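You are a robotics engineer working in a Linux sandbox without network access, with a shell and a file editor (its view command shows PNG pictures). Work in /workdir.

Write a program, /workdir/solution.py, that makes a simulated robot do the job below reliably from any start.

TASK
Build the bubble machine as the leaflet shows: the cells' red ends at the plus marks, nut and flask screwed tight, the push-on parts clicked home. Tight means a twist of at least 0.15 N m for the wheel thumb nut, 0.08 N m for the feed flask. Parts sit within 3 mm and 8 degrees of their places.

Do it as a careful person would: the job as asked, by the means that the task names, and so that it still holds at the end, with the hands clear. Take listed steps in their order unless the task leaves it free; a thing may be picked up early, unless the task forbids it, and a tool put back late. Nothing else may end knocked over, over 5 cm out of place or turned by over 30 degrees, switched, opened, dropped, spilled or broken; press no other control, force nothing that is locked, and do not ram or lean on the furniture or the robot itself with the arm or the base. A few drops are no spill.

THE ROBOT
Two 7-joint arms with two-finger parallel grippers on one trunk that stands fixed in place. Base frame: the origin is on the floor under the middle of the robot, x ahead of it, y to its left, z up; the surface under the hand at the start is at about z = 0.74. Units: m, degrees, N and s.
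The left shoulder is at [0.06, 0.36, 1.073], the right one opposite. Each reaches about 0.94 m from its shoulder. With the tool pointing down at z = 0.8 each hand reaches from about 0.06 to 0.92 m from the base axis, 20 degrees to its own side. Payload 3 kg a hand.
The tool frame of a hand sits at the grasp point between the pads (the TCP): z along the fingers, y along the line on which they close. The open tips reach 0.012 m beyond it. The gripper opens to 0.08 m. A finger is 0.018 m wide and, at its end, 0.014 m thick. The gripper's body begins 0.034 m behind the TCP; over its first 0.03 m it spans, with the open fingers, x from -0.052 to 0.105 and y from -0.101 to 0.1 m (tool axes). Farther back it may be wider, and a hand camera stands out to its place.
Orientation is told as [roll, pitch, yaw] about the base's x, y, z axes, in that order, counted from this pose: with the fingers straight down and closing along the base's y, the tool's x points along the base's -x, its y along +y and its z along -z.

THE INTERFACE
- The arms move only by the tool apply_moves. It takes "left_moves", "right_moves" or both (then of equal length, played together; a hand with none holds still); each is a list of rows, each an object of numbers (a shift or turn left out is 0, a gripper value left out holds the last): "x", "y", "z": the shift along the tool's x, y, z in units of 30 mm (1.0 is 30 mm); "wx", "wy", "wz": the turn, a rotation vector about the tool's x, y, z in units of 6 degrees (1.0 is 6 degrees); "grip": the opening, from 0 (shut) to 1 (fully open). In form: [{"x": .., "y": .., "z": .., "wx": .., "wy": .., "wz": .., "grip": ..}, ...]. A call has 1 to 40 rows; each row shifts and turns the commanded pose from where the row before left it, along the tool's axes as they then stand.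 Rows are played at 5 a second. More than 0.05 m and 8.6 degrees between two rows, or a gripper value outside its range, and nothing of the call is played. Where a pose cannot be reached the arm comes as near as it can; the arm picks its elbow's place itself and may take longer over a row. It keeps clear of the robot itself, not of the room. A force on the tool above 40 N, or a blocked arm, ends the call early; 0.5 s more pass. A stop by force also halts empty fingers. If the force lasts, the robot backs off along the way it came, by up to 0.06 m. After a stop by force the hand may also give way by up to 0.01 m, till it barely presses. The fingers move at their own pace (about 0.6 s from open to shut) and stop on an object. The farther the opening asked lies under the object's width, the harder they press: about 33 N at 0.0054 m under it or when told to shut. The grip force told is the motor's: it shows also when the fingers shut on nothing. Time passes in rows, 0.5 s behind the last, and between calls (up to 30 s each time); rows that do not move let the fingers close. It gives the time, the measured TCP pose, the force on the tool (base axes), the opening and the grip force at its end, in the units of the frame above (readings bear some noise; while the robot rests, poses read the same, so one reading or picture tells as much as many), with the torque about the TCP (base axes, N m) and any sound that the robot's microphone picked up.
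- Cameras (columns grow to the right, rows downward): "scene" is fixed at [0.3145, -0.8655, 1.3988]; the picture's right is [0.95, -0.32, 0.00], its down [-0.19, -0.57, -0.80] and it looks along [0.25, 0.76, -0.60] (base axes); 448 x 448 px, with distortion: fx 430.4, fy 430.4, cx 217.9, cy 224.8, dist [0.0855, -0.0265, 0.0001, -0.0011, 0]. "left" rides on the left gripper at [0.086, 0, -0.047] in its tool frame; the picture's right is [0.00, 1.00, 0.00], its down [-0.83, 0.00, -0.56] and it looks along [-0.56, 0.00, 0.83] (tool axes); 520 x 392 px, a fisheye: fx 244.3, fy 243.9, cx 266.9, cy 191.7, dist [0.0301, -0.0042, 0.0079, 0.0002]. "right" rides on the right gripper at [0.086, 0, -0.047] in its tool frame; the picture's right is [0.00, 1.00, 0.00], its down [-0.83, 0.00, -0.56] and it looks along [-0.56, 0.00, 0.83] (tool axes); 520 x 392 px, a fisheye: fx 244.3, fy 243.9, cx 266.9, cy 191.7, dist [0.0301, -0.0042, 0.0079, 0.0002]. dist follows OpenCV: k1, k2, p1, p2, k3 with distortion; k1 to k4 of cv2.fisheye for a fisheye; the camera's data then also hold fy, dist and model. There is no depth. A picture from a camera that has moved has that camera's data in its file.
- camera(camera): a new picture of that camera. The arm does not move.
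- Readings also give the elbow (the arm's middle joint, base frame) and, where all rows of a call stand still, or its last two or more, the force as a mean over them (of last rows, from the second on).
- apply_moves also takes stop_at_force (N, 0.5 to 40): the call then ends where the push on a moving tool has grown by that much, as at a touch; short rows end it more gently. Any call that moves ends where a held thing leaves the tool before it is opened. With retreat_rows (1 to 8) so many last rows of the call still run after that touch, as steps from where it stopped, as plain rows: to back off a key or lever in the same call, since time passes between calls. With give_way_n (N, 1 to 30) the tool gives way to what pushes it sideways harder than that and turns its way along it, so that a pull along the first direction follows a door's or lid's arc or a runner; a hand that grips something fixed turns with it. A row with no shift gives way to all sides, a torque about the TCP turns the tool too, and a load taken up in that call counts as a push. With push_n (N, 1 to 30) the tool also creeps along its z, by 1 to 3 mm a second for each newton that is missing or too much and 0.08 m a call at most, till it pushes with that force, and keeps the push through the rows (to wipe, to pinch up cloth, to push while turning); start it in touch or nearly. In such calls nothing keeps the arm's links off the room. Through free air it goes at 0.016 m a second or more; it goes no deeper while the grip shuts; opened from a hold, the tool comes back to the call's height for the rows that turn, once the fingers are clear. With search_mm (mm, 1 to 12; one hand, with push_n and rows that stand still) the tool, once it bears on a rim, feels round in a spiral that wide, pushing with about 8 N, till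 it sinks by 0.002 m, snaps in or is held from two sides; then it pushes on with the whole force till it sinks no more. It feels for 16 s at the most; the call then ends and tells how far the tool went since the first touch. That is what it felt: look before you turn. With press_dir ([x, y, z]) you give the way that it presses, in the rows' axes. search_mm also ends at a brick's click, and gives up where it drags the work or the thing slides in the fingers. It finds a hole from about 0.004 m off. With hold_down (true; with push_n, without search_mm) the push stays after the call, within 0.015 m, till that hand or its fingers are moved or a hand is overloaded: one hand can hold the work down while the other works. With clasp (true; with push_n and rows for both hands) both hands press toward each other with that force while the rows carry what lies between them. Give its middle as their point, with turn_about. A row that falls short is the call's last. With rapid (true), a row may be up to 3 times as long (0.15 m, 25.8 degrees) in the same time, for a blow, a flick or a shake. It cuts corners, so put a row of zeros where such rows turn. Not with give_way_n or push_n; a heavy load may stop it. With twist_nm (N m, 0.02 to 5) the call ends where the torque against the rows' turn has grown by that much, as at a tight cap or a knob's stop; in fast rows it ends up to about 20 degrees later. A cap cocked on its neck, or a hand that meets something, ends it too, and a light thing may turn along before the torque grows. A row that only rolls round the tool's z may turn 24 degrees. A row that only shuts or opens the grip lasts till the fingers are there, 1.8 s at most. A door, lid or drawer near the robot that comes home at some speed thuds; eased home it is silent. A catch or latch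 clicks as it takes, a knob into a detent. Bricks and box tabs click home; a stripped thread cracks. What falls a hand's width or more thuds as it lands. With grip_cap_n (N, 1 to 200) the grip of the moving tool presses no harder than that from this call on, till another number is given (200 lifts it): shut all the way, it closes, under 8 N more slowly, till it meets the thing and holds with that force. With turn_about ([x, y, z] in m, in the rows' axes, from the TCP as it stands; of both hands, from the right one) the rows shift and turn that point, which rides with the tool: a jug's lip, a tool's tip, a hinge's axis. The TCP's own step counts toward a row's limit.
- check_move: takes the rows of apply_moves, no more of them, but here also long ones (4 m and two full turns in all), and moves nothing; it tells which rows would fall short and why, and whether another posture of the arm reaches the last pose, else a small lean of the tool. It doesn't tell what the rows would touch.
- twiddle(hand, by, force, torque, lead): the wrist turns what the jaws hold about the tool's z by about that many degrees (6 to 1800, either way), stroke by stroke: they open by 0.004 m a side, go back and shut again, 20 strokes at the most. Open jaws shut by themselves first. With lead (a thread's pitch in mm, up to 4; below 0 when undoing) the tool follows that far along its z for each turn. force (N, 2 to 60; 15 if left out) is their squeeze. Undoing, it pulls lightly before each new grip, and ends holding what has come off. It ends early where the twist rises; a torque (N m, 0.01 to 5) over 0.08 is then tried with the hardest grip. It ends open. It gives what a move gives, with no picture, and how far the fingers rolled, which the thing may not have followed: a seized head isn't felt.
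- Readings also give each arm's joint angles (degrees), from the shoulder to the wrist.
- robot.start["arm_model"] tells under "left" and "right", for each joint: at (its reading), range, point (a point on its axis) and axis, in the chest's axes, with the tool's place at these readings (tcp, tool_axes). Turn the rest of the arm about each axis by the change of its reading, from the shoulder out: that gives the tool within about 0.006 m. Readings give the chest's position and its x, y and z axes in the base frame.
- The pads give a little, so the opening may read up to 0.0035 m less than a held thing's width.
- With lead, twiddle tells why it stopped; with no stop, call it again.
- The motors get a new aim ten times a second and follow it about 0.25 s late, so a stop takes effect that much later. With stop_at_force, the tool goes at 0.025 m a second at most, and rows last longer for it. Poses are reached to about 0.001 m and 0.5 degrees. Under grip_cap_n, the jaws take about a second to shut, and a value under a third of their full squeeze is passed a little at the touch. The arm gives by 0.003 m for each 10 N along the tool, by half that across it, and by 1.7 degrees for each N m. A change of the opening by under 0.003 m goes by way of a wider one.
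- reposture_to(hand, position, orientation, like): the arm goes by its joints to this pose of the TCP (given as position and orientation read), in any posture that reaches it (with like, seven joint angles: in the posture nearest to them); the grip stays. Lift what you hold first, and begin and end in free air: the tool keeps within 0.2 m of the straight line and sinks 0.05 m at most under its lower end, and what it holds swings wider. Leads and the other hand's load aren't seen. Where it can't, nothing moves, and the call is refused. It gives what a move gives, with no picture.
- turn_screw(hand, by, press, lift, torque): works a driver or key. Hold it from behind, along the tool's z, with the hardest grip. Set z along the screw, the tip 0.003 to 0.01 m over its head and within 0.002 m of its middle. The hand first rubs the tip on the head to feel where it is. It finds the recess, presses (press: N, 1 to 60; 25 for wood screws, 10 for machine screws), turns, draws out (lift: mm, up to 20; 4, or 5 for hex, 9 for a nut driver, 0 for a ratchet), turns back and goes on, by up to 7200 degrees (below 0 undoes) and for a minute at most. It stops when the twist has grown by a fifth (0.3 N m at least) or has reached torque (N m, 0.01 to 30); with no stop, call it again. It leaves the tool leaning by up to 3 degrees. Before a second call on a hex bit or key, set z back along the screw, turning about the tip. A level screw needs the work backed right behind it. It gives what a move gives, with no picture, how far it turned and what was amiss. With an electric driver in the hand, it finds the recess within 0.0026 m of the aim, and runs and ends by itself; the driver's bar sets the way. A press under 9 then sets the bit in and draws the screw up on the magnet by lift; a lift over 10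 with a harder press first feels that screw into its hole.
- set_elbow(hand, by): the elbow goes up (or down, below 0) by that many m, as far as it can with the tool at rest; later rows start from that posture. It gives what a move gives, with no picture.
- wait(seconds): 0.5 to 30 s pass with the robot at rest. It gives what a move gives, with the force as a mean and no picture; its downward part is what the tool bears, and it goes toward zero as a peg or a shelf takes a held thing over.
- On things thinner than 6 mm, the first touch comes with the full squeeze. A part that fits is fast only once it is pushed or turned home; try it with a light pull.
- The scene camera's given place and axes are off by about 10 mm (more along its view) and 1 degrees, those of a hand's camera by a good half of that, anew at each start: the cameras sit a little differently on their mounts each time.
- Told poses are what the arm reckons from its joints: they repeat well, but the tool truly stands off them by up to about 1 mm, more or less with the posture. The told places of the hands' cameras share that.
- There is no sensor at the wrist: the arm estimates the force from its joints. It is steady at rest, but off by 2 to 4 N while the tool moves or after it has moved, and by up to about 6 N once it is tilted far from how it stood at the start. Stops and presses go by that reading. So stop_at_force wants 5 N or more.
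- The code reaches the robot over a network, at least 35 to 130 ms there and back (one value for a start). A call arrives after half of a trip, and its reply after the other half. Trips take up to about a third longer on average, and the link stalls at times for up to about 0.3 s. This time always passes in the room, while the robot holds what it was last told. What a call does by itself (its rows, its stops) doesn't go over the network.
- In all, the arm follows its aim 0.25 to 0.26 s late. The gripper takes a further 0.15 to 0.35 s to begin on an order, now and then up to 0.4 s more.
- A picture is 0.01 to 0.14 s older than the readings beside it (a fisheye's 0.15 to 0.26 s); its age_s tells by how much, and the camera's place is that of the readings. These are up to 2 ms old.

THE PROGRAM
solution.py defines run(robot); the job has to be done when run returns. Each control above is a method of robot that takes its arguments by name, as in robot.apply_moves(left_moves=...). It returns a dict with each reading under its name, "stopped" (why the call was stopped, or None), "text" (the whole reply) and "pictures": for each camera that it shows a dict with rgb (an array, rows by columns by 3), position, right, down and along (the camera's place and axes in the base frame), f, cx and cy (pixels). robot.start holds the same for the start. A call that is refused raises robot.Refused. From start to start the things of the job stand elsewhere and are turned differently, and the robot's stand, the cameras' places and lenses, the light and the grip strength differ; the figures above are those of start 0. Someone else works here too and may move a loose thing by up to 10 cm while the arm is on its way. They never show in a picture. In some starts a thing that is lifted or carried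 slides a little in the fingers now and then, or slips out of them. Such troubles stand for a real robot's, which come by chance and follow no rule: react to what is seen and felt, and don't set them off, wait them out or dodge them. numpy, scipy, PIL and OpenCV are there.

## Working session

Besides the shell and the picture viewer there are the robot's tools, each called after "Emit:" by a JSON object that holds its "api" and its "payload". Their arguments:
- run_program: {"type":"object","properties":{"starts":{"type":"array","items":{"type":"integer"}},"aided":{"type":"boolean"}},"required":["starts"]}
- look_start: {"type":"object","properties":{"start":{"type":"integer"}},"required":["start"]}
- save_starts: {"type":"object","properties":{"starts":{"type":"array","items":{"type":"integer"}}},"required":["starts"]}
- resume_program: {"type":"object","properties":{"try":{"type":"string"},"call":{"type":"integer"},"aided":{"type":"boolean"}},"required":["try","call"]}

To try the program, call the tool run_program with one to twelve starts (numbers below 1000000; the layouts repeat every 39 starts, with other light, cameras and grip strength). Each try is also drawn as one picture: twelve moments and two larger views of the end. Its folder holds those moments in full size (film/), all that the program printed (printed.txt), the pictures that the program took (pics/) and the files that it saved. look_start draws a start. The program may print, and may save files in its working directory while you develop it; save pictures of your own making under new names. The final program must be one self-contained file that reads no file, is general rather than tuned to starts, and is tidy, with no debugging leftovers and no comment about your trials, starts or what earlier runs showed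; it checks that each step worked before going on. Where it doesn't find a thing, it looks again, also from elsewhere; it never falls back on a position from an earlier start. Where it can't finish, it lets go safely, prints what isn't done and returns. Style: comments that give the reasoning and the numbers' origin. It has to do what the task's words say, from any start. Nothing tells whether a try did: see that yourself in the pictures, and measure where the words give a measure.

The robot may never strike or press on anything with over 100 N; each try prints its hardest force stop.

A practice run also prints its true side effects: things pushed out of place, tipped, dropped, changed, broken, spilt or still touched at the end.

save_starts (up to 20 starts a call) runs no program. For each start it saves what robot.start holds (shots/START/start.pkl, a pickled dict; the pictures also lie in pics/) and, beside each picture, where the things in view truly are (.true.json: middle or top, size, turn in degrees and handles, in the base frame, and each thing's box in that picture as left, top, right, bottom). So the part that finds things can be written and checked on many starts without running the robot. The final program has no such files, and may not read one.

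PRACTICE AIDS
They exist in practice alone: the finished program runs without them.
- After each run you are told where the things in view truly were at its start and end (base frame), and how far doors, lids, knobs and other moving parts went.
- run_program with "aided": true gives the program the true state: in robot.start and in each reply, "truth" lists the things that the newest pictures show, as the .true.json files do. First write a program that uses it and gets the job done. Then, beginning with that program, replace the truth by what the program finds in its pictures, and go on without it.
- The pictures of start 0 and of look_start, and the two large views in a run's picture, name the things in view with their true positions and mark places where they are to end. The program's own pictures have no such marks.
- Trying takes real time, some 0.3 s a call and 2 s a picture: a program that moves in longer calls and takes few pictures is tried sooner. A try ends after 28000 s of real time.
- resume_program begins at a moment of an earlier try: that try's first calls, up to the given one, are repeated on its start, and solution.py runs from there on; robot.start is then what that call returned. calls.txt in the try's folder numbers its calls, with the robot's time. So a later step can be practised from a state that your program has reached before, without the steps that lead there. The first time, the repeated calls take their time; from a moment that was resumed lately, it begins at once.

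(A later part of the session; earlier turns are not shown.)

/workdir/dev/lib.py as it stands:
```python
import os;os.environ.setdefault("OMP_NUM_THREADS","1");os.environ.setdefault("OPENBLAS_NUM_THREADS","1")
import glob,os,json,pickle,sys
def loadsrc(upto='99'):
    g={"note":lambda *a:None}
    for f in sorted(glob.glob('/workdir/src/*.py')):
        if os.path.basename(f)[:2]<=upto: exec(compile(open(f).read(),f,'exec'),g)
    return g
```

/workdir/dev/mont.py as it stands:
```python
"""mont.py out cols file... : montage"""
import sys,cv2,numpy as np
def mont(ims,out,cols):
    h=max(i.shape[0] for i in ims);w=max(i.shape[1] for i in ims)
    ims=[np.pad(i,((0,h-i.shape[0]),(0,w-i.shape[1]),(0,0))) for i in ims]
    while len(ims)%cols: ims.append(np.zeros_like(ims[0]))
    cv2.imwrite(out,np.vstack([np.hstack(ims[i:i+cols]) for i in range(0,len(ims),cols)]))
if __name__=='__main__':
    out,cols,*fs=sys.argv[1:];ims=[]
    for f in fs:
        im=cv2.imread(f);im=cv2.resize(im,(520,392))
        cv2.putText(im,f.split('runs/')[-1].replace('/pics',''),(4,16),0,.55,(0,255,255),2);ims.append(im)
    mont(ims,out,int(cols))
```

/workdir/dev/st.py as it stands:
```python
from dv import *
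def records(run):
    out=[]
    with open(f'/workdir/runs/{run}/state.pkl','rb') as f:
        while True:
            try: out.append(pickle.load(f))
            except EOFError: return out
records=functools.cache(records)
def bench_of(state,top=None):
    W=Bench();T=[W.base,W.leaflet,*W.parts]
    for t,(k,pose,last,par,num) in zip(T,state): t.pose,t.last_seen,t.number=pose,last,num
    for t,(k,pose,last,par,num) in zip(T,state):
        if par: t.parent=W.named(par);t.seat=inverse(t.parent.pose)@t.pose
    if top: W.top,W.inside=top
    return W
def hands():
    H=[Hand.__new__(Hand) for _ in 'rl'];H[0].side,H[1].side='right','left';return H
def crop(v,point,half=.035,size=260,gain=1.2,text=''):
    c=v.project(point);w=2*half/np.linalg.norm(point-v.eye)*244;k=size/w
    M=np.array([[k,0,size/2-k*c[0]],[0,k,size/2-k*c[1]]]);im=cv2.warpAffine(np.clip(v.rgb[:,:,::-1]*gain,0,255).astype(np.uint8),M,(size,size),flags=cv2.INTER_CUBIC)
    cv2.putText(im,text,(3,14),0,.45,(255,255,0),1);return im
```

Emit:
{"api": "run_program", "payload": {"starts": [132,136,137,140,141,142,143,144,145,148,149,151]}}

```text
start 132: the program ran to its end; ended at 1444 s after 529 calls; force stops 0; side effects: none; picture: runs/017_start132/film.png
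truly, at the start (base frame, m): machine base middle [0.62, -0.002, 0.792], turned -90.0 degrees; battery cell middle [0.545, 0.265, 0.75], turned 55.0 degrees; battery cell middle [0.602, 0.195, 0.747], turned -72.0 degrees; wheel gearbox middle [0.659, 0.21, 0.785], turned 56.0 degrees; drip dish middle [0.653, 0.313, 0.753], turned 179.0 degrees; foam wick middle [0.725, 0.324, 0.766], turned -30.0 degrees; bubble wand middle [0.457, -0.208, 0.747], turned 80.0 degrees; bubble wand middle [0.551, -0.435, 0.747], turned 163.0 degrees; bubble wand middle [0.777, -0.295, 0.747], turned 85.0 degrees; bubble wand middle [0.505, -0.359, 0.747], turned 145.0 degrees; bubble wand middle [0.488, 0.11, 0.747], turned -52.0 degrees; bubble wand middle [0.588, -0.262, 0.747], turned -160.0 degrees; wheel hub middle [0.771, -0.158, 0.749], turned -41.0 degrees; battery cover middle [0.476, -0.068, 0.75], turned -78.0 degrees; speed knob middle [0.619, -0.182, 0.749], turned -57.0 degrees; fan motor middle [0.468, 0.309, 0.759], turned 114.0 degrees
truly, at the end (base frame, m): machine base middle [0.619, -0.001, 0.792], turned -90.0 degrees; wheel gearbox middle [0.644, 0.011, 0.805], turned 91.0 degrees; drip dish middle [0.644, -0.065, 0.773], turned -96.0 degrees; foam wick middle [0.644, -0.066, 0.79], turned -51.0 degrees; bubble wand middle [0.643, 0.069, 0.829], turned 91.0 degrees; bubble wand middle [0.645, -0.047, 0.829], turned -89.0 degrees; bubble wand middle [0.693, 0.041, 0.829], turned 32.0 degrees; bubble wand middle [0.593, 0.039, 0.829], turned 151.0 degrees; bubble wand middle [0.695, -0.017, 0.829], turned -28.0 degrees; bubble wand middle [0.594, -0.019, 0.829], turned -149.0 degrees; wheel hub middle [0.644, 0.011, 0.827], turned 31.0 degrees; battery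 cover middle [0.576, 0.011, 0.77], turned -90.0 degrees; speed knob middle [0.576, 0.109, 0.769], turned -73.0 degrees; fan middle [0.644, 0.086, 0.798], turned 125.0 degrees; air duct middle [0.644, 0.086, 0.788], turned 129.0 degrees; wheel thumb nut middle [0.644, 0.011, 0.844], turned -138.0 degrees
the feed arm isn't where it was; trying again
The bubble machine is built.

start 136: the program ran to its end; ended at 1941 s after 717 calls; force stops 0; side effects: none; picture: runs/017_start136/film.png
truly, at the start (base frame, m): machine base middle [0.576, 0.009, 0.792], turned -94.0 degrees; battery cell middle [0.578, 0.306, 0.747], turned 148.0 degrees; battery cell middle [0.54, 0.23, 0.747], turned -54.0 degrees; wheel gearbox middle [0.714, 0.221, 0.785], turned -118.0 degrees; drip dish middle [0.57, 0.381, 0.753], turned -121.0 degrees; foam wick middle [0.467, 0.347, 0.766], turned -88.0 degrees; bubble wand middle [0.407, -0.194, 0.747], turned -42.0 degrees; bubble wand middle [0.454, -0.084, 0.747], turned -71.0 degrees; bubble wand middle [0.619, -0.21, 0.747], turned 38.0 degrees; bubble wand middle [0.513, -0.173, 0.747], turned -5.0 degrees; bubble wand middle [0.726, -0.181, 0.747], turned 0.0 degrees; bubble wand middle [0.524, -0.406, 0.747], turned 105.0 degrees; wheel hub middle [0.794, -0.349, 0.749], turned -73.0 degrees; battery cover middle [0.414, 0.059, 0.75], turned -92.0 degrees; speed knob middle [0.696, -0.073, 0.749], turned -144.0 degrees; fan motor middle [0.752, 0.29, 0.759], turned -41.0 degrees
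truly, at the end (base frame, m): machine base middle [0.592, -0.018, 0.792], turned -93.0 degrees; wheel gearbox middle [0.618, -0.008, 0.805], turned -92.0 degrees; drip dish middle [0.614, -0.083, 0.773], turned -37.0 degrees; foam wick middle [0.614, -0.084, 0.79], turned -114.0 degrees; bubble wand middle [0.615, -0.066, 0.829], turned -93.0 degrees; bubble wand middle [0.566, -0.035, 0.829], turned -152.0 degrees; bubble wand middle [0.669, 0.02, 0.829], turned 29.0 degrees; bubble wand middle [0.667, -0.039, 0.829], turned -32.0 degrees; bubble wand middle [0.569, 0.024, 0.829], turned 147.0 degrees; bubble wand middle [0.621, 0.05, 0.829], turned 88.0 degrees; wheel hub middle [0.618, -0.008, 0.827], turned -33.0 degrees; battery cover middle [0.55, -0.004, 0.77], turned -93.0 degrees; speed knob middle [0.556, 0.094, 0.769], turned -122.0 degrees; fan middle [0.622, 0.067, 0.798], turned 123.0 degrees; air duct middle [0.623, 0.067, 0.788], turned -69.0 degrees; wheel thumb nut middle [0.618, -0.008, 0.844], turned -62.0 degrees
the speed knob slipped out of the fingers; trying again
the speed knob wouldn't go home; trying again
the speed knob doesn't sit right
The bubble machine is built.

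start 137: the program ran to its end; ended at 1647 s after 618 calls; force stops 0; side effects: none; picture: runs/017_start137/film.png
truly, at the start (base frame, m): machine base middle [0.42, -0.152, 0.792], turned -90.0 degrees; battery cell middle [0.274, 0.155, 0.747], turned 4.0 degrees; battery cell middle [0.387, 0.172, 0.747], turned 101.0 degrees; wheel gearbox middle [0.454, 0.106, 0.785], turned 101.0 degrees; drip dish middle [0.415, 0.31, 0.753], turned 39.0 degrees; foam wick middle [0.404, 0.103, 0.766], turned -28.0 degrees; bubble wand middle [0.401, -0.433, 0.747], turned 85.0 degrees; bubble wand middle [0.291, -0.417, 0.747], turned 79.0 degrees; bubble wand middle [0.557, -0.279, 0.747], turned -33.0 degrees; bubble wand middle [0.536, -0.393, 0.747], turned 150.0 degrees; bubble wand middle [0.374, -0.343, 0.747], turned -53.0 degrees; bubble wand middle [0.455, -0.615, 0.747], turned 45.0 degrees; wheel hub middle [0.564, -0.184, 0.749], turned -93.0 degrees; battery cover middle [0.294, -0.097, 0.75], turned -109.0 degrees; speed knob middle [0.286, -0.293, 0.749], turned -17.0 degrees; fan motor middle [0.252, 0.211, 0.759], turned -2.0 degrees
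truly, at the end (base frame, m): machine base middle [0.42, -0.152, 0.792], turned -90.0 degrees; wheel gearbox middle [0.445, -0.14, 0.805], turned 91.0 degrees; drip dish middle [0.445, -0.215, 0.773], turned -143.0 degrees; foam wick middle [0.445, -0.214, 0.79], turned -14.0 degrees; bubble wand middle [0.495, -0.17, 0.829], turned -30.0 degrees; bubble wand middle [0.395, -0.11, 0.829], turned 150.0 degrees; bubble wand middle [0.394, -0.168, 0.829], turned -151.0 degrees; bubble wand middle [0.444, -0.198, 0.829], turned -91.0 degrees; bubble wand middle [0.496, -0.112, 0.829], turned 29.0 degrees; bubble wand middle [0.446, -0.082, 0.829], turned 89.0 degrees; wheel hub middle [0.445, -0.14, 0.827], turned -151.0 degrees; battery cover middle [0.377, -0.14, 0.77], turned -90.0 degrees; speed knob middle [0.378, -0.042, 0.769], turned 56.0 degrees; fan middle [0.446, -0.065, 0.798], turned -91.0 degrees; air duct middle [0.446, -0.065, 0.788], turned 12.0 degrees; wheel thumb nut middle [0.445, -0.14, 0.844], turned -44.0 degrees
The bubble machine is built.

start 140: the program ran to its end; ended at 1700 s after 604 calls; force stops 0; side effects: none; picture: runs/017_start140/film.png
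truly, at the start (base frame, m): machine base middle [0.514, -0.044, 0.792], turned -88.0 degrees; battery cell middle [0.374, 0.166, 0.747], turned -167.0 degrees; battery cell middle [0.527, 0.17, 0.747], turned 113.0 degrees; wheel gearbox middle [0.655, 0.213, 0.785], turned 16.0 degrees; drip dish middle [0.427, 0.297, 0.753], turned 23.0 degrees; foam wick middle [0.611, 0.136, 0.766], turned 91.0 degrees; bubble wand middle [0.363, -0.31, 0.747], turned 63.0 degrees; bubble wand middle [0.577, -0.491, 0.747], turned 136.0 degrees; bubble wand middle [0.429, -0.261, 0.747], turned -93.0 degrees; bubble wand middle [0.53, -0.33, 0.747], turned 150.0 degrees; bubble wand middle [0.554, -0.237, 0.747], turned -80.0 degrees; bubble wand middle [0.394, -0.168, 0.747], turned -72.0 degrees; wheel hub middle [0.671, -0.228, 0.749], turned -15.0 degrees; battery cover middle [0.382, 0.036, 0.75], turned -82.0 degrees; speed knob middle [0.367, -0.071, 0.749], turned -7.0 degrees; fan motor middle [0.69, 0.343, 0.759], turned 118.0 degrees
truly, at the end (base frame, m): machine base middle [0.514, -0.044, 0.792], turned -89.0 degrees; wheel gearbox middle [0.539, -0.032, 0.805], turned -87.0 degrees; drip dish middle [0.542, -0.107, 0.773], turned 32.0 degrees; foam wick middle [0.542, -0.108, 0.79], turned 46.0 degrees; bubble wand middle [0.489, -0.004, 0.829], turned 151.0 degrees; bubble wand middle [0.538, 0.026, 0.829], turned 91.0 degrees; bubble wand middle [0.59, -0.06, 0.829], turned -28.0 degrees; bubble wand middle [0.49, -0.062, 0.829], turned -149.0 degrees; bubble wand middle [0.541, -0.09, 0.829], turned -88.0 degrees; bubble wand middle [0.589, -0.002, 0.829], turned 31.0 degrees; wheel hub middle [0.539, -0.032, 0.827], turned 31.0 degrees; battery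 cover middle [0.471, -0.034, 0.77], turned -89.0 degrees; speed knob middle [0.469, 0.064, 0.769], turned 38.0 degrees; fan middle [0.537, 0.043, 0.798], turned 128.0 degrees; air duct middle [0.537, 0.043, 0.788], turned 164.0 degrees; wheel thumb nut middle [0.539, -0.032, 0.844], turned -42.0 degrees
the bubble wand isn't where it was; trying again
The bubble machine is built.

start 141: the program ran to its end; ended at 1445 s after 533 calls; force stops 0; side effects: none; picture: runs/017_start141/film.png
truly, at the start (base frame, m): machine base middle [0.513, 0.033, 0.792], turned -96.0 degrees; battery cell middle [0.443, 0.24, 0.753], turned 14.0 degrees; battery cell middle [0.468, 0.335, 0.75], turned 76.0 degrees; wheel gearbox middle [0.492, 0.433, 0.785], turned 3.0 degrees; drip dish middle [0.379, 0.434, 0.753], turned -88.0 degrees; foam wick middle [0.348, 0.125, 0.766], turned -168.0 degrees; bubble wand middle [0.367, 0.002, 0.747], turned 97.0 degrees; bubble wand middle [0.52, -0.344, 0.747], turned -79.0 degrees; bubble wand middle [0.435, -0.172, 0.747], turned -113.0 degrees; bubble wand middle [0.374, -0.092, 0.747], turned 9.0 degrees; bubble wand middle [0.653, -0.074, 0.747], turned -72.0 degrees; bubble wand middle [0.747, -0.342, 0.747], turned -35.0 degrees; wheel hub middle [0.796, -0.21, 0.749], turned 56.0 degrees; battery cover middle [0.397, 0.139, 0.75], turned -90.0 degrees; speed knob middle [0.679, 0.102, 0.749], turned 0.0 degrees; fan motor middle [0.558, 0.324, 0.759], turned -132.0 degrees
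truly, at the end (base frame, m): machine base middle [0.513, 0.033, 0.792], turned -96.0 degrees; wheel gearbox middle [0.539, 0.041, 0.805], turned -95.0 degrees; drip dish middle [0.531, -0.032, 0.773], turned -95.0 degrees; foam wick middle [0.532, -0.032, 0.79], turned 70.0 degrees; bubble wand middle [0.536, -0.016, 0.829], turned -93.0 degrees; bubble wand middle [0.588, 0.011, 0.829], turned -32.0 degrees; bubble wand middle [0.59, 0.07, 0.829], turned 29.0 degrees; bubble wand middle [0.54, 0.1, 0.829], turned 89.0 degrees; bubble wand middle [0.487, 0.014, 0.829], turned -152.0 degrees; bubble wand middle [0.489, 0.073, 0.829], turned 148.0 degrees; wheel hub middle [0.539, 0.042, 0.827], turned 88.0 degrees; battery cover middle [0.472, 0.049, 0.77], turned -96.0 degrees; speed knob middle [0.482, 0.146, 0.769], turned -54.0 degrees; fan middle [0.547, 0.116, 0.798], turned -168.0 degrees; air duct middle [0.547, 0.116, 0.788], turned -102.0 degrees; wheel thumb nut middle [0.539, 0.041, 0.844], turned 28.0 degrees
The bubble machine is built.

start 142: the program ran to its end; ended at 1538 s after 567 calls; force stops 0; side effects: none; picture: runs/017_start142/film.png
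truly, at the start (base frame, m): machine base middle [0.609, 0.068, 0.792], turned -83.0 degrees; battery cell middle [0.565, 0.355, 0.747], turned -8.0 degrees; battery cell middle [0.627, 0.257, 0.747], turned -96.0 degrees; wheel gearbox middle [0.498, 0.409, 0.785], turned 152.0 degrees; drip dish middle [0.713, 0.29, 0.753], turned -119.0 degrees; foam wick middle [0.6, 0.421, 0.766], turned -150.0 degrees; bubble wand middle [0.652, -0.146, 0.747], turned -29.0 degrees; bubble wand middle [0.475, -0.033, 0.747], turned 103.0 degrees; bubble wand middle [0.668, -0.393, 0.747], turned -127.0 degrees; bubble wand middle [0.659, -0.286, 0.747], turned -78.0 degrees; bubble wand middle [0.519, -0.245, 0.747], turned -151.0 degrees; bubble wand middle [0.554, -0.146, 0.747], turned 105.0 degrees; wheel hub middle [0.77, -0.157, 0.749], turned 144.0 degrees; battery cover middle [0.458, 0.144, 0.75], turned -86.0 degrees; speed knob middle [0.483, -0.174, 0.749], turned -61.0 degrees; fan motor middle [0.757, 0.388, 0.759], turned -32.0 degrees
truly, at the end (base frame, m): machine base middle [0.609, 0.068, 0.792], turned -84.0 degrees; wheel gearbox middle [0.632, 0.082, 0.805], turned 97.0 degrees; drip dish middle [0.641, 0.007, 0.773], turned -113.0 degrees; foam wick middle [0.641, 0.007, 0.79], turned 174.0 degrees; bubble wand middle [0.678, 0.118, 0.829], turned 39.0 degrees; bubble wand middle [0.624, 0.14, 0.829], turned 99.0 degrees; bubble wand middle [0.686, 0.061, 0.829], turned -21.0 degrees; bubble wand middle [0.641, 0.025, 0.829], turned -81.0 degrees; bubble wand middle [0.587, 0.046, 0.829], turned -141.0 degrees; bubble wand middle [0.578, 0.104, 0.829], turned 159.0 degrees; wheel hub middle [0.632, 0.082, 0.827], turned 158.0 degrees; battery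 cover middle [0.565, 0.075, 0.77], turned -84.0 degrees; speed knob middle [0.554, 0.172, 0.769], turned -27.0 degrees; fan middle [0.624, 0.157, 0.798], turned 60.0 degrees; air duct middle [0.624, 0.157, 0.788], turned 24.0 degrees; wheel thumb nut middle [0.632, 0.082, 0.844], turned 41.0 degrees
the wheel thumb nut isn't where it was; trying again
The bubble machine is built.

start 143: the program ran to its end; ended at 1177 s after 496 calls; force stops 0; side effects: none; picture: runs/017_start143/film.png
truly, at the start (base frame, m): machine base middle [0.735, -0.064, 0.792], turned -89.0 degrees; battery cell middle [0.534, 0.097, 0.747], turned 107.0 degrees; battery cell middle [0.57, 0.262, 0.747], turned -161.0 degrees; wheel gearbox middle [0.73, 0.21, 0.785], turned -15.0 degrees; drip dish middle [0.607, 0.37, 0.753], turned -98.0 degrees; foam wick middle [0.86, 0.262, 0.766], turned -52.0 degrees; bubble wand middle [0.659, -0.272, 0.747], turned -52.0 degrees; bubble wand middle [0.567, -0.314, 0.747], turned -92.0 degrees; bubble wand middle [0.579, -0.127, 0.747], turned 168.0 degrees; bubble wand middle [0.669, -0.384, 0.747], turned 165.0 degrees; bubble wand middle [0.875, -0.161, 0.747], turned 164.0 degrees; bubble wand middle [0.87, -0.046, 0.747], turned 82.0 degrees; wheel hub middle [0.762, -0.286, 0.749], turned -74.0 degrees; battery cover middle [0.607, 0.0, 0.75], turned -95.0 degrees; speed knob middle [0.545, -0.031, 0.749], turned 58.0 degrees; fan motor middle [0.619, 0.256, 0.759], turned 156.0 degrees
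truly, at the end (base frame, m): machine base middle [0.735, -0.064, 0.792], turned -89.0 degrees; wheel gearbox middle [0.761, -0.052, 0.805], turned 91.0 degrees; drip dish middle [0.762, -0.126, 0.773], turned -89.0 degrees; foam wick middle [0.762, -0.126, 0.79], turned -115.0 degrees; bubble wand middle [0.757, -0.11, 0.828], turned -94.0 degrees; bubble wand middle [0.709, -0.078, 0.828], turned -154.0 degrees; bubble wand middle [0.712, -0.02, 0.828], turned 146.0 degrees; bubble wand middle [0.81, -0.084, 0.828], turned -34.0 degrees; bubble wand middle [0.875, -0.161, 0.747], turned 164.0 degrees; bubble wand middle [0.765, 0.006, 0.828], turned 86.0 degrees; wheel hub middle [0.761, -0.052, 0.827], turned -34.0 degrees; battery cover middle [0.692, -0.053, 0.77], turned -89.0 degrees; speed knob middle [0.691, 0.045, 0.769], turned -18.0 degrees; fan middle [0.759, 0.023, 0.798], turned -18.0 degrees; air duct middle [0.759, 0.023, 0.788], turned -48.0 degrees; wheel thumb nut middle [0.792, -0.425, 0.748], turned 38.0 degrees
Stopped: the bubble wand couldn't be mounted
Not in place: wheel thumb nut, feed flask, bubble wand, feed arm.

start 144: the program ran to its end; ended at 1373 s after 523 calls; force stops 0; side effects: none; picture: runs/017_start144/film.png
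truly, at the start (base frame, m): machine base middle [0.581, 0.044, 0.792], turned -95.0 degrees; battery cell middle [0.447, 0.194, 0.747], turned -24.0 degrees; battery cell middle [0.527, 0.349, 0.747], turned 167.0 degrees; wheel gearbox middle [0.683, 0.215, 0.785], turned -12.0 degrees; drip dish middle [0.654, 0.33, 0.753], turned -109.0 degrees; foam wick middle [0.768, 0.408, 0.766], turned -47.0 degrees; bubble wand middle [0.432, -0.106, 0.747], turned 172.0 degrees; bubble wand middle [0.453, -0.277, 0.747], turned 50.0 degrees; bubble wand middle [0.79, -0.167, 0.747], turned 89.0 degrees; bubble wand middle [0.567, -0.287, 0.747], turned 112.0 degrees; bubble wand middle [0.509, -0.181, 0.747], turned -83.0 degrees; bubble wand middle [0.657, -0.309, 0.747], turned -32.0 degrees; wheel hub middle [0.645, -0.181, 0.749], turned -90.0 degrees; battery cover middle [0.433, 0.053, 0.75], turned 75.0 degrees; speed knob middle [0.615, 0.251, 0.749], turned -74.0 degrees; fan motor middle [0.467, 0.504, 0.759], turned 87.0 degrees
truly, at the end (base frame, m): machine base middle [0.581, 0.044, 0.792], turned -95.0 degrees; wheel gearbox middle [0.607, 0.054, 0.805], turned -94.0 degrees; drip dish middle [0.601, -0.02, 0.773], turned -26.0 degrees; foam wick middle [0.601, -0.02, 0.79], turned -76.0 degrees; bubble wand middle [0.554, 0.03, 0.829], turned -156.0 degrees; bubble wand middle [0.612, 0.112, 0.829], turned 85.0 degrees; bubble wand middle [0.654, 0.02, 0.829], turned -36.0 degrees; bubble wand middle [0.56, 0.088, 0.829], turned 144.0 degrees; bubble wand middle [0.601, -0.004, 0.829], turned -96.0 degrees; bubble wand middle [0.66, 0.078, 0.829], turned 25.0 degrees; wheel hub middle [0.607, 0.054, 0.827], turned -96.0 degrees; battery cover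 middle [0.54, 0.06, 0.77], turned 85.0 degrees; speed knob middle [0.548, 0.157, 0.769], turned -110.0 degrees; fan middle [0.614, 0.128, 0.798], turned -167.0 degrees; air duct middle [0.614, 0.128, 0.788], turned 132.0 degrees; wheel thumb nut middle [0.607, 0.054, 0.844], turned 29.0 degrees
the battery cell isn't where it was; trying again
the bubble wand slipped out of the fingers; trying again
The bubble machine is built.

start 145: the program ran to its end; ended at 1489 s after 572 calls; force stops 0; side effects: none; picture: runs/017_start145/film.png
truly, at the start (base frame, m): machine base middle [0.58, -0.032, 0.792], turned -85.0 degrees; battery cell middle [0.521, 0.272, 0.747], turned -52.0 degrees; battery cell middle [0.526, 0.352, 0.747], turned -39.0 degrees; wheel gearbox middle [0.624, 0.253, 0.785], turned -47.0 degrees; drip dish middle [0.657, 0.427, 0.753], turned 93.0 degrees; foam wick middle [0.406, 0.299, 0.766], turned 130.0 degrees; bubble wand middle [0.764, -0.118, 0.747], turned -33.0 degrees; bubble wand middle [0.435, -0.398, 0.747], turned -94.0 degrees; bubble wand middle [0.767, -0.208, 0.747], turned -111.0 degrees; bubble wand middle [0.429, -0.165, 0.747], turned 151.0 degrees; bubble wand middle [0.712, -0.298, 0.747], turned 159.0 degrees; bubble wand middle [0.434, -0.289, 0.747], turned -118.0 degrees; wheel hub middle [0.705, -0.407, 0.749], turned -5.0 degrees; battery cover middle [0.459, 0.061, 0.75], turned -90.0 degrees; speed knob middle [0.406, 0.142, 0.749], turned -169.0 degrees; fan motor middle [0.552, 0.186, 0.759], turned 4.0 degrees
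truly, at the end (base frame, m): machine base middle [0.58, -0.032, 0.792], turned -85.0 degrees; wheel gearbox middle [0.603, -0.018, 0.805], turned -83.0 degrees; drip dish middle [0.611, -0.093, 0.773], turned 87.0 degrees; foam wick middle [0.611, -0.094, 0.79], turned 125.0 degrees; bubble wand middle [0.656, -0.043, 0.829], turned -26.0 degrees; bubble wand middle [0.556, -0.051, 0.829], turned -146.0 degrees; bubble wand middle [0.552, 0.008, 0.829], turned 154.0 degrees; bubble wand middle [0.6, 0.04, 0.829], turned 94.0 degrees; bubble wand middle [0.652, 0.014, 0.829], turned 34.0 degrees; bubble wand middle [0.608, -0.076, 0.829], turned -86.0 degrees; wheel hub middle [0.604, -0.018, 0.827], turned 34.0 degrees; battery cover middle [0.536, -0.025, 0.77], turned -84.0 degrees; speed knob middle [0.527, 0.073, 0.769], turned -178.0 degrees; fan middle [0.597, 0.056, 0.798], turned 59.0 degrees; air duct middle [0.597, 0.056, 0.788], turned -151.0 degrees; wheel thumb nut middle [0.603, -0.018, 0.844], turned 153.0 degrees
the battery cell isn't where it was; trying again
the wheel gearbox slipped out of the fingers; trying again
The bubble machine is built.

start 148: the program ran to its end; ended at 1415 s after 545 calls; force stops 0; side effects: none; picture: runs/017_start148/film.png
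truly, at the start (base frame, m): machine base middle [0.599, -0.043, 0.792], turned -85.0 degrees; battery cell middle [0.506, 0.294, 0.747], turned -116.0 degrees; battery cell middle [0.543, 0.16, 0.753], turned 81.0 degrees; wheel gearbox middle [0.452, 0.282, 0.785], turned -8.0 degrees; drip dish middle [0.582, 0.393, 0.753], turned 50.0 degrees; foam wick middle [0.717, 0.334, 0.766], turned 64.0 degrees; bubble wand middle [0.482, -0.167, 0.747], turned 86.0 degrees; bubble wand middle [0.735, -0.477, 0.747], turned -27.0 degrees; bubble wand middle [0.781, -0.151, 0.747], turned -70.0 degrees; bubble wand middle [0.481, -0.366, 0.747], turned 1.0 degrees; bubble wand middle [0.792, -0.042, 0.747], turned -101.0 degrees; bubble wand middle [0.544, -0.45, 0.747], turned -110.0 degrees; wheel hub middle [0.675, -0.257, 0.749], turned -81.0 degrees; battery cover middle [0.442, -0.011, 0.75], turned 92.0 degrees; speed knob middle [0.493, -0.265, 0.749], turned -94.0 degrees; fan motor middle [0.749, 0.106, 0.759], turned -171.0 degrees
truly, at the end (base frame, m): machine base middle [0.599, -0.043, 0.792], turned -85.0 degrees; wheel gearbox middle [0.623, -0.03, 0.805], turned -84.0 degrees; drip dish middle [0.63, -0.105, 0.773], turned 54.0 degrees; foam wick middle [0.63, -0.105, 0.79], turned 48.0 degrees; bubble wand middle [0.572, -0.003, 0.829], turned 153.0 degrees; bubble wand middle [0.672, 0.002, 0.829], turned 33.0 degrees; bubble wand middle [0.574, -0.061, 0.829], turned -147.0 degrees; bubble wand middle [0.621, 0.028, 0.829], turned 93.0 degrees; bubble wand middle [0.675, -0.057, 0.829], turned -27.0 degrees; bubble wand middle [0.626, -0.088, 0.829], turned -87.0 degrees; wheel hub middle [0.623, -0.03, 0.827], turned -87.0 degrees; battery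 cover middle [0.555, -0.036, 0.77], turned 95.0 degrees; speed knob middle [0.546, 0.062, 0.769], turned -103.0 degrees; fan motor middle [0.616, 0.045, 0.779], turned -167.0 degrees; fan middle [0.616, 0.045, 0.798], turned -85.0 degrees; air duct middle [0.616, 0.045, 0.788], turned 113.0 degrees
the battery cover isn't where it was; trying again
The bubble machine is built.

start 149: the program ran to its end; ended at 1603 s after 583 calls; force stops 0; side effects: none; picture: runs/017_start149/film.png
truly, at the start (base frame, m): machine base middle [0.574, -0.163, 0.792], turned -91.0 degrees; battery cell middle [0.405, 0.08, 0.75], turned -154.0 degrees; battery cell middle [0.546, 0.159, 0.747], turned 165.0 degrees; wheel gearbox middle [0.613, 0.195, 0.785], turned -116.0 degrees; drip dish middle [0.529, 0.209, 0.753], turned 147.0 degrees; foam wick middle [0.428, 0.192, 0.766], turned 154.0 degrees; bubble wand middle [0.416, -0.264, 0.747], turned -98.0 degrees; bubble wand middle [0.442, -0.533, 0.747], turned 166.0 degrees; bubble wand middle [0.395, -0.395, 0.747], turned 68.0 degrees; bubble wand middle [0.543, -0.588, 0.747], turned -27.0 degrees; bubble wand middle [0.708, -0.475, 0.747], turned 3.0 degrees; bubble wand middle [0.528, -0.49, 0.747], turned -76.0 degrees; wheel hub middle [0.745, -0.37, 0.749], turned 106.0 degrees; battery cover middle [0.444, -0.132, 0.75], turned 105.0 degrees; speed knob middle [0.709, -0.203, 0.749], turned 122.0 degrees; fan motor middle [0.782, -0.021, 0.759], turned 138.0 degrees
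truly, at the end (base frame, m): machine base middle [0.574, -0.163, 0.792], turned -90.0 degrees; wheel gearbox middle [0.599, -0.152, 0.805], turned -90.0 degrees; drip dish middle [0.599, -0.226, 0.773], turned 135.0 degrees; foam wick middle [0.6, -0.227, 0.79], turned 123.0 degrees; bubble wand middle [0.547, -0.126, 0.829], turned 153.0 degrees; bubble wand middle [0.55, -0.184, 0.829], turned -147.0 degrees; bubble wand middle [0.602, -0.21, 0.829], turned -86.0 degrees; bubble wand middle [0.647, -0.12, 0.829], turned 34.0 degrees; bubble wand middle [0.596, -0.094, 0.829], turned 93.0 degrees; bubble wand middle [0.651, -0.179, 0.829], turned -26.0 degrees; wheel hub middle [0.599, -0.152, 0.827], turned 153.0 degrees; battery cover middle [0.531, -0.151, 0.77], turned 89.0 degrees; speed knob middle [0.532, -0.053, 0.769], turned 179.0 degrees; fan middle [0.599, -0.077, 0.798], turned -163.0 degrees; air duct middle [0.599, -0.077, 0.788], turned 177.0 degrees; wheel thumb nut middle [0.599, -0.152, 0.844], turned -143.0 degrees
the fan motor slipped out of the fingers; trying again
the bubble wand slipped out of the fingers; trying again
The bubble machine is built.

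start 151: the program ran to its end; ended at 1165 s after 508 calls; force stops 0; side effects: none; picture: runs/017_start151/film.png
truly, at the start (base frame, m): machine base middle [0.57, -0.052, 0.792], turned -90.0 degrees; battery cell middle [0.44, 0.17, 0.753], turned -87.0 degrees; battery cell middle [0.485, 0.229, 0.75], turned -73.0 degrees; wheel gearbox middle [0.69, 0.175, 0.785], turned 146.0 degrees; drip dish middle [0.639, 0.411, 0.753], turned 57.0 degrees; foam wick middle [0.507, 0.312, 0.766], turned -103.0 degrees; bubble wand middle [0.446, -0.096, 0.747], turned 20.0 degrees; bubble wand middle [0.572, -0.369, 0.747], turned -143.0 degrees; bubble wand middle [0.701, -0.205, 0.747], turned -36.0 degrees; bubble wand middle [0.432, -0.382, 0.747], turned -142.0 degrees; bubble wand middle [0.776, -0.191, 0.747], turned 98.0 degrees; bubble wand middle [0.491, -0.488, 0.747], turned -10.0 degrees; wheel hub middle [0.72, -0.32, 0.749], turned 166.0 degrees; battery cover middle [0.424, 0.041, 0.75], turned -100.0 degrees; speed knob middle [0.557, -0.257, 0.749], turned -172.0 degrees; fan motor middle [0.576, 0.21, 0.759], turned -42.0 degrees
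truly, at the end (base frame, m): machine base middle [0.57, -0.051, 0.792], turned -90.0 degrees; wheel gearbox middle [0.595, -0.04, 0.805], turned 91.0 degrees; drip dish middle [0.595, -0.116, 0.773], turned 54.0 degrees; foam wick middle [0.595, -0.116, 0.79], turned -127.0 degrees; bubble wand middle [0.645, -0.01, 0.829], turned 31.0 degrees; bubble wand middle [0.545, -0.069, 0.829], turned -150.0 degrees; bubble wand middle [0.646, -0.067, 0.829], turned -28.0 degrees; bubble wand middle [0.595, -0.098, 0.829], turned -90.0 degrees; bubble wand middle [0.544, -0.011, 0.829], turned 151.0 degrees; bubble wand middle [0.594, 0.019, 0.829], turned 91.0 degrees; wheel hub middle [0.595, -0.04, 0.827], turned -149.0 degrees; battery cover middle [0.527, -0.04, 0.77], turned -90.0 degrees; speed knob middle [0.527, 0.058, 0.769], turned -158.0 degrees; fan motor middle [0.595, 0.035, 0.779], turned 3.0 degrees; fan middle [0.595, 0.035, 0.798], turned -91.0 degrees; air duct middle [0.595, 0.035, 0.788], turned -148.0 degrees
the fan isn't where it was; trying again
The bubble machine is built.
```

View /workdir/runs/017_start143/film.png

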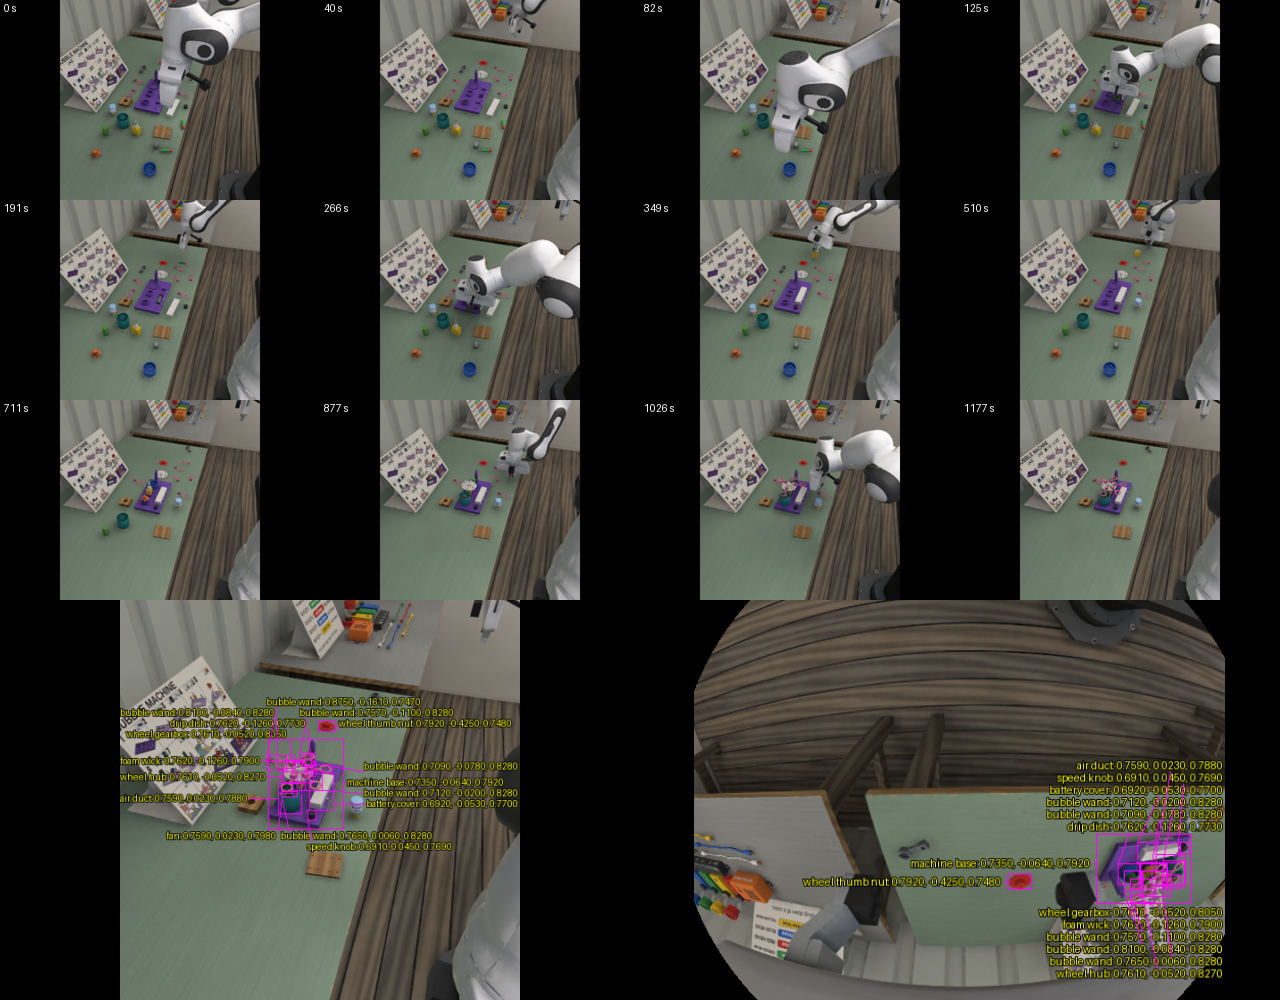

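```bash
cd /workdir; grep -h DIFF /tmp/u4_?.txt; grep -c . /tmp/u4_?.txt; ls runs/017_start143 runs/017_start143/pics | tail -30; tail -n 70 runs/017_start143/calls.txt | cut -c1-180
```

```text
DIFF 011_start10 195 motor 90 spot 11 | old None | new l91 e181 d0.5
DIFF 011_start17 390 motor 90 spot 8 | old None | new l89 e126 d0.2
DIFF 015_start101 717 wand 4 spot 3 | old l18 e362 d57.9 | new l0 e55 d3.1
DIFF 016_start102 492 wand 4 spot 2 | old l173 e235 d10.9 | new l0 e177 d1.5
DIFF 016_start93 227 knob 180 spot 191 | old l8 e-36 d197.6 | new l28 e56 d198.3
DIFF 016_start93 843 wand 4 spot 3 | old l0 e132 d0.5 | new l0 e-18 d3.1
DIFF 016_start93 870 wand 4 spot 3 | old l0 e167 d0.7 | new l0 e36 d3.1
DIFF 016_start93 896 wand 4 spot 3 | old l0 e126 d58.5 | new l0 e-14 d3.1
DIFF 016_start93 1127 wand 4 spot 1 | old l0 e113 d58.8 | new l0 e100 d3.2
DIFF 016_start93 1190 wand 4 spot 1 | old l0 e159 d0.9 | new l0 e53 d3.2
DIFF 016_start93 1209 wand 4 spot 1 | old l0 e141 d58.3 | new l0 e98 d3.1
DIFF 016_start93 1264 wand 4 spot 1 | old l0 e154 d0.7 | new l0 e70 d3.1
DIFF 016_start93 1301 wand 4 spot 1 | old l0 e181 d0.6 | new l0 e79 d3.1
DIFF 016_start93 1337 wand 4 spot 1 | old l0 e173 d59.3 | new l0 e94 d3.1
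DIFF 016_start93 1356 wand 4 spot 1 | old l0 e187 d0.7 | new l0 e59 d58.8
DIFF 016_start93 1425 wand 4 spot 1 | old l0 e132 d59.3 | new l0 e96 d3.2
DIFF 016_start93 1444 wand 4 spot 1 | old l0 e70 d59.0 | new l0 e68 d3.1
DIFF 011_start12 231 motor 90 spot 10 | old None | new l91 e176 d0.5
DIFF 011_start19 303 dish 8 spot 2 | old l15 e-22 d2.8 | new l8 e528 d0.3
DIFF 011_start22 134 motor 68 spot 7 | old None | new l69 e157 d1.1
DIFF 015_start104 489 dish 7 spot 4 | old l173 e81 d3.9 | new l7 e600 d0.4
DIFF 015_start110 426 gearbox 0 spot 22 | old None | new l0 e354 d0.9
DIFF 015_start110 446 gearbox 0 spot 50 | old None | new l0 e341 d1.1
DIFF 015_start110 475 gearbox 0 spot 53 | old None | new l0 e379 d1.0
DIFF 015_start110 525 gearbox 0 spot 46 | old None | new l0 e330 d0.8
DIFF 015_start93 201 knob 180 spot 1 | old None | new l0 e65 d0.6
/tmp/u4_0.txt:172
/tmp/u4_1.txt:103
485_right.json
485_right.png
491_right.json
491_right.png
497_left.json
497_left.png
505_left.json
505_left.png
511_left.json
511_left.png
515_right.json
515_right.png
518_right.json
518_right.png
523_right.json
523_right.png
526_right.json
526_right.png
529_right.json
529_right.png
532_right.json
532_right.png
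535_right.json
535_right.png
539_right.json
539_right.png
543_right.json
543_right.png
546_right.json
546_right.png
427 987.6 s apply_moves
428 989.4 s apply_moves
429 991.2 s apply_moves
430 996.3 s apply_moves
431 997.7 s apply_moves
432 999.0 s wait
433 999.3 s camera
434 1003.8 s apply_moves
435 1005.8 s apply_moves
436 1007.1 s apply_moves
437 1009.0 s apply_moves
438 1010.2 s wait
439 1010.5 s camera
440 1017.4 s apply_moves
441 1022.6 s apply_moves
442 1026.0 s apply_moves
443 1028.0 s wait
444 1028.3 s camera
445 1030.3 s apply_moves
446 1033.1 s apply_moves
447 1035.0 s apply_moves
448 1036.8 s apply_moves
449 1041.5 s apply_moves
450 1043.1 s apply_moves
451 1044.5 s wait
452 1044.7 s camera
453 1049.6 s apply_moves
454 1051.6 s apply_moves
455 1053.0 s apply_moves
456 1054.8 s apply_moves
457 1056.1 s wait
458 1056.3 s camera
459 1064.4 s apply_moves
460 1069.7 s apply_moves
461 1071.1 s wait
462 1071.4 s camera
463 1076.6 s apply_moves
464 1077.8 s wait
465 1078.1 s camera
466 1087.5 s apply_moves
467 1090.6 s apply_moves
468 1091.9 s wait
469 1092.1 s camera
470 1097.6 s apply_moves
471 1098.8 s wait
472 1099.1 s camera
473 1104.3 s apply_moves
474 1105.6 s wait
475 1105.9 s camera
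476 1121.6 s apply_moves
477 1122.8 s wait
478 1123.2 s camera
479 1128.2 s apply_moves
480 1129.4 s wait
481 1129.7 s camera
482 1139.2 s apply_moves
483 1141.4 s apply_moves
484 1142.7 s wait
485 1143.0 s camera
486 1148.2 s apply_moves
487 1150.2 s wait
488 1150.6 s camera
489 1155.9 s apply_moves
490 1157.2 s wait
491 1157.5 s camera
492 1167.0 s apply_moves
493 1171.5 s apply_moves
494 1173.1 s set_elbow
495 1175.0 s apply_moves
496 1176.7 s apply_moves
```

```bash
cd /workdir && pkill -f dev/u4.py; ls shots | tr '\n' ' '; ls dev; cat dev/dv.py; sed -n 1,80p dev/replay.py
```

```text
0 1 10 11 12 13 14 15 16 17 18 19 2 20 21 22 23 24 25 26 27 28 29 3 30 31 32 33 34 35 36 37 38 4 5 6 7 8 9 L004r.pkl
L004r2.pkl
a5.py
a6.py
a7.py
a8.py
a8b.py
a9.py
based.pkl
build.py
cache_005_start16.pkl
cache_005_start23.pkl
cache_005_start3.pkl
cache_005_start33.pkl
cache_005_start8.pkl
cache_005_start9.pkl
cal4.pkl
cal5.py
cam.py
drops.py
dv.py
e1.py
e2.py
e3.py
e4.py
e5.py
e6.py
ed.py
f1.py
f2.py
f3.py
f4.py
f5.py
f6.py
fits.py
found5.pkl
g1.py
g2.py
g3.py
g4.py
gym.py
h1.py
hull.py
ins.py
jd.py
jt.py
k1.py
k2.py
k3.py
k4.py
k5.py
lay_005_start16.pkl
lay_005_start23.pkl
lay_005_start3.pkl
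lay_005_start33.pkl
lay_005_start8.pkl
lay_005_start9.pkl
lib.py
lint.py
logs.py
m1.py
m2.py
m5.py
meas.py
mont.py
moved.py
n.sh
old
p1.py
p2.py
p3.py
p4.py
p5.py
parts5.pkl
pick.py
pm.py
pv.py
q1.npy
q1.py
q2.py
q3.py
rec.py
reg.py
replay.py
s1.py
s2.py
s3.py
show.py
slips.py
src_007
src_009
src_010
src_011
src_013
src_015
src_017
st.py
t1.py
t2.py
t3.py
t4.py
u1.py
u2.py
u3.py
u4.py
u5.py
x_probe.py
x_search.py
x_tangle.py
"""views and truth from a run's log, with today's source"""
from lib import *
import re,functools
globals().update(G:=loadsrc())
from replay import readlog as _rl,picfiles
from mont import mont
cv2.setNumThreads(1)
readlog=functools.cache(_rl)
@functools.cache
def calib(run):
    out={}
    for l in open(f'/workdir/runs/{run}/notes.txt'):
        if 'calibrated' in l:
            w=l.split();v=[float(x) for x in re.findall(r'-?\d+\.\d+',l)];out[w[2]]=nudge(np.array(v[5:11])*MM);out['base']=upright(v[1]*MM,v[2]*MM,TABLE_Z,v[4])
    return out
def toolpose(r,s): return frame(r[s+'_position'],Rotation.from_euler('xyz',r[s+'_orientation'],degrees=True).as_matrix()@HAND_DOWN)
@functools.lru_cache(60)
def viewat(run,n):
    lg=readlog(run);s=lg[n][1]['camera'];r=lg[n-1][2];p=dict(lg[n][2]['pictures'][s],rgb=cv2.imread(picfiles(run)[n,s])[:,:,::-1].copy())
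    L=Lens(p);L.error=calib(run)[s];v=View(p,L,toolpose(r,s),r[s+'_gripper_width']);v.n=n;return v
def cams(run,a=0,b=10**9): return [n for n,l in enumerate(readlog(run)) if a<=n<=b and l[0]=='camera' and l[1]['camera']!='scene']
def truth(run,n,name): return [t for t in readlog(run)[n][2].get('truth',[]) if name in t['name'] and 'rack' not in t['name'] and 'stand' not in t['name']]
def over(v,shape,pose,others=(),text='',size=390,gain=1.3,dots=True):
    e=Edges(v,shape,pose,others);e.search(pose,2);ok=(abs(e.misses(pose))<1)&(e.trust>.15) if len(e.points) else []
    c=v.project(carry(pose,shape.middle));w=2.3*shape.radius/np.linalg.norm(carry(pose,shape.middle)-v.eye)*244+10;k=size/w
    M=np.array([[k,0,size/2-k*c[0]],[0,k,size/2-k*c[1]]]);im=cv2.warpAffine(np.clip(v.rgb[:,:,::-1]*gain,0,255).astype(np.uint8),M,(size,size),flags=cv2.INTER_CUBIC)
    if dots and len(e.points):
        for p,t in zip(v.project(carry(pose,e.points))@M[:,:2].T+M[:,2],ok): cv2.circle(im,(int(p[0]*8),int(p[1]*8)),8,(0,255,255) if t else (0,0,255),-1,cv2.LINE_AA,3)
    cv2.putText(im,text,(3,14),0,.45,(255,255,0),1);return im
def save(ims,cols=4): mont(ims,'/workdir/v/a.png',cols)
"""replay.py run [run...]: runs the run's own solution.py against its log, and keeps every fit in fits.pkl"""
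from lib import *
import numpy as np,cv2
cv2.setNumThreads(1)
def readlog(run):
    out=[];f=open(f'/workdir/runs/{run}/log.pkl','rb')
    while True:
        try: out.append(pickle.load(f))
        except EOFError: break
    return out
import functools
@functools.cache
def picfiles(run):
    out={};lg=readlog(run)
    for c in ('left','right','scene'):
        out.update(zip([(n,c) for n,l in enumerate(lg) if c in (l[2].get('pictures') or {})],sorted(glob.glob(f'/workdir/runs/{run}/pics/*_{c}.png'),key=lambda f:int(os.path.basename(f).split('_')[0]))))
    return out
class End(BaseException): pass
class Replay:
    class Refused(Exception): pass
    def __init__(s,run):
        s.run=run;s.log=readlog(run);s.n=0;s.start=s.reply(0)
    def reply(s,n):
        r=dict(s.log[n][2])
        if r.get('pictures'):
            r['pictures']={c:dict(p,rgb=cv2.imread(picfiles(s.run)[n,c])[:,:,::-1].copy(),n=n,side=c) for c,p in r['pictures'].items()}
        return r
    def __getattr__(s,name):
        def call(**kw):
            s.n+=1
            if s.n>=len(s.log) or s.log[s.n][0]!=name: raise End(f'{s.n} {name}')
            return s.reply(s.n)
        return call
def replay(run):
    g={};exec(compile(open(f'/workdir/runs/{run}/solution.py').read(),'solution.py','exec'),g)
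    R=Replay(run);g['Recorder']=lambda r:r;g['note']=lambda *a:None;out=[];fit=g['fit'];init=g['View'].__init__
    def vinit(s,p,*a): init(s,p,*a);s.n=p['n'];s.side=p['side']
    g['View'].__init__=vinit;names={id(v):k for k,v in g['SHAPES'].items()}
    def myfit(views,shape,pose,*a,**k):
        r=fit(views,shape,pose,*a,**k);others=k.get('others',a[1] if len(a)>1 else ())
        out.append(dict(n=R.n,by=sys._getframe(1).f_code.co_name,views=[(v.n,v.side,v.tool,v.opening,v.lens.error) for v in views],kind=names[id(shape)],pose=pose,result=r,others=[(names[id(s)],p) for s,p in others]));return r
    g['fit']=myfit
    try: g['run'](R)
    except BaseException as e: print('ended',R.n,repr(e))
    pickle.dump(out,open(f'/workdir/runs/{run}/fits.pkl','wb'))
if __name__=='__main__':
    for r in sys.argv[1:]: replay(r)
```

```bash
cd /workdir && cat dev/gym.py | head -120; ls shots/26; cat dev/lib.py
```

```text
def _gym(self):
    bench,rng=self.bench,DEV['rng']
    for part in bench.parts:
        if part.pose is None: self.find(part,False)
    order=[p for p in bench.parts if p.loose and p.pose is not None];rng.shuffle(order)
    weight=dict(wand=.6,cell=.7,hub=.8);order.sort(key=lambda p:-rng.random()*weight.get(p.kind,1))
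    for part in order:
        if self.hands[0].readings['clock']>DEV['until']: break
        try: _event(self,part,rng)
        except Trouble as t:
            note('TROUBLE gym',t)
            for h in self.hands: h.part=None;self.free(h)
        if part.pose is None: part.last_seen=None
    before=bench.base.pose;bench.place(bench.base,shifted(before,np.array([rng.uniform(-.06,.06),rng.uniform(-.07,.07),0]))@upright(0,0,0,rng.uniform(-25,25)))
    self.find_base();note('BASE again',twist_of(inverse(before)@bench.base.pose)/MM)
def _event(self,part,rng):
    bench=self.bench
    for p in bench.parts:
        if p.pose is None and p.last_seen is not None: self.find(p,False)
    if part.pose is None: return
    P=Planner(self.hands,bench,part);hand=self.hands[int(part.middle[1]>0)];opts=[]
    for g in relay_grasps(part.kind):
        if g.cost<12:
            st=P.best_stop(hand,part.pose,g,TAKING)
            if st.cost<5 and not st.blockers: opts.append((180-lean_of(st.tool)+rng.uniform(0,50),g,st))
    if not opts: return note('GYM no take',part.kind)
    _,g,st=max(opts,key=lambda o:o[0]);cloud=KDTree(bench.cloud([part]));spots=[p for c,p in P.spots(hand)];onbase=rng.random()<.25
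    sign=np.sign((inverse(st.tool)[:3,2])[0]+1e-6)
    for _ in range(200):
        p=carry(bench.base.pose,np.array([rng.uniform(-.12,.09),rng.uniform(-.06,.06),.02])) if onbase else rng.choice(spots)
        tool=tool_pose(p,hand.easy_yaw(p)+rng.uniform(-90,90),rng.choice((-1,1))*rng.uniform(35,58))
        if np.sign(inverse(tool)[0,2])==sign: continue
        low=carry(tool@g.hold,part.shape.skin)[:,2].min();tool=raised(tool,p[2]+rng.uniform(.035,.07)-low);tool=shifted(tool,(p-carry(tool@g.hold,part.shape.middle))*(1,1,0))
        if P.rate(hand,tool,g.width,(14,)).cost<4 and cloud.query(carry(tool@g.hold,part.shape.skin))[0].min()>.015: break
    else: return note('GYM no drop',part.kind)
    note('GYM',part.kind,hand.side,180-lean_of(st.tool),g.width,'->',lean_of(tool@g.hold),'base' if onbase else 'table')
    if not self.take(Errand(hand,part,g,st,Stop(0,tool))): return
    self.lift(hand);self.go(hand,tool);hand.part=None;hand.play([hand.aim],g.width+14);part.lose(carry(tool@g.hold,part.shape.middle));self.free(hand)
    for k in range(6):
        if part.pose is None: self.find(part,False)
        if part.pose is None: return note('RESULT',part.kind,'lost')
        dev_dump('gym',state=dev_state(bench),index=bench.parts.index(part),top=(bench.top,bench.inside),failures=list(bench.failures))
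        seats=dict(enumerate(t.pose for t in bench.machine(part.kind) if t.kind==part.kind))
        e=next_errand(self.hands,bench,[part],None if part in bench.strays() else seats)
        if e is None: return note('RESULT',part.kind,'no errand',lean_of(part.pose),part.middle/MM)
        if e.number is not None:
            if k: self.look_at(part.middle,.15)
            t=dev_truth(part.kind,part.middle)
            return note('RESULT',part.kind,'ready',k,'truth',t and t['tilt'],t and (t['centre']-part.middle)/MM)
        self.carry_out(e)
    note('RESULT',part.kind,'gave up')
DEV.update(until=1200,salt=2)
Fitter.build=_gym
pics
start.pkl
import os;os.environ.setdefault("OMP_NUM_THREADS","1");os.environ.setdefault("OPENBLAS_NUM_THREADS","1")
import glob,os,json,pickle,sys
def loadsrc(upto='99'):
    g={"note":lambda *a:None}
    for f in sorted(glob.glob('/workdir/src/*.py')):
        if os.path.basename(f)[:2]<=upto: exec(compile(open(f).read(),f,'exec'),g)
    return g
```

Emit:
{"api": "save_starts", "payload": {"starts": [143]}}

```text
shots/143: start.pkl, pics/000_scene.true.json, pics/000_right.true.json, pics/000_left.true.json
```

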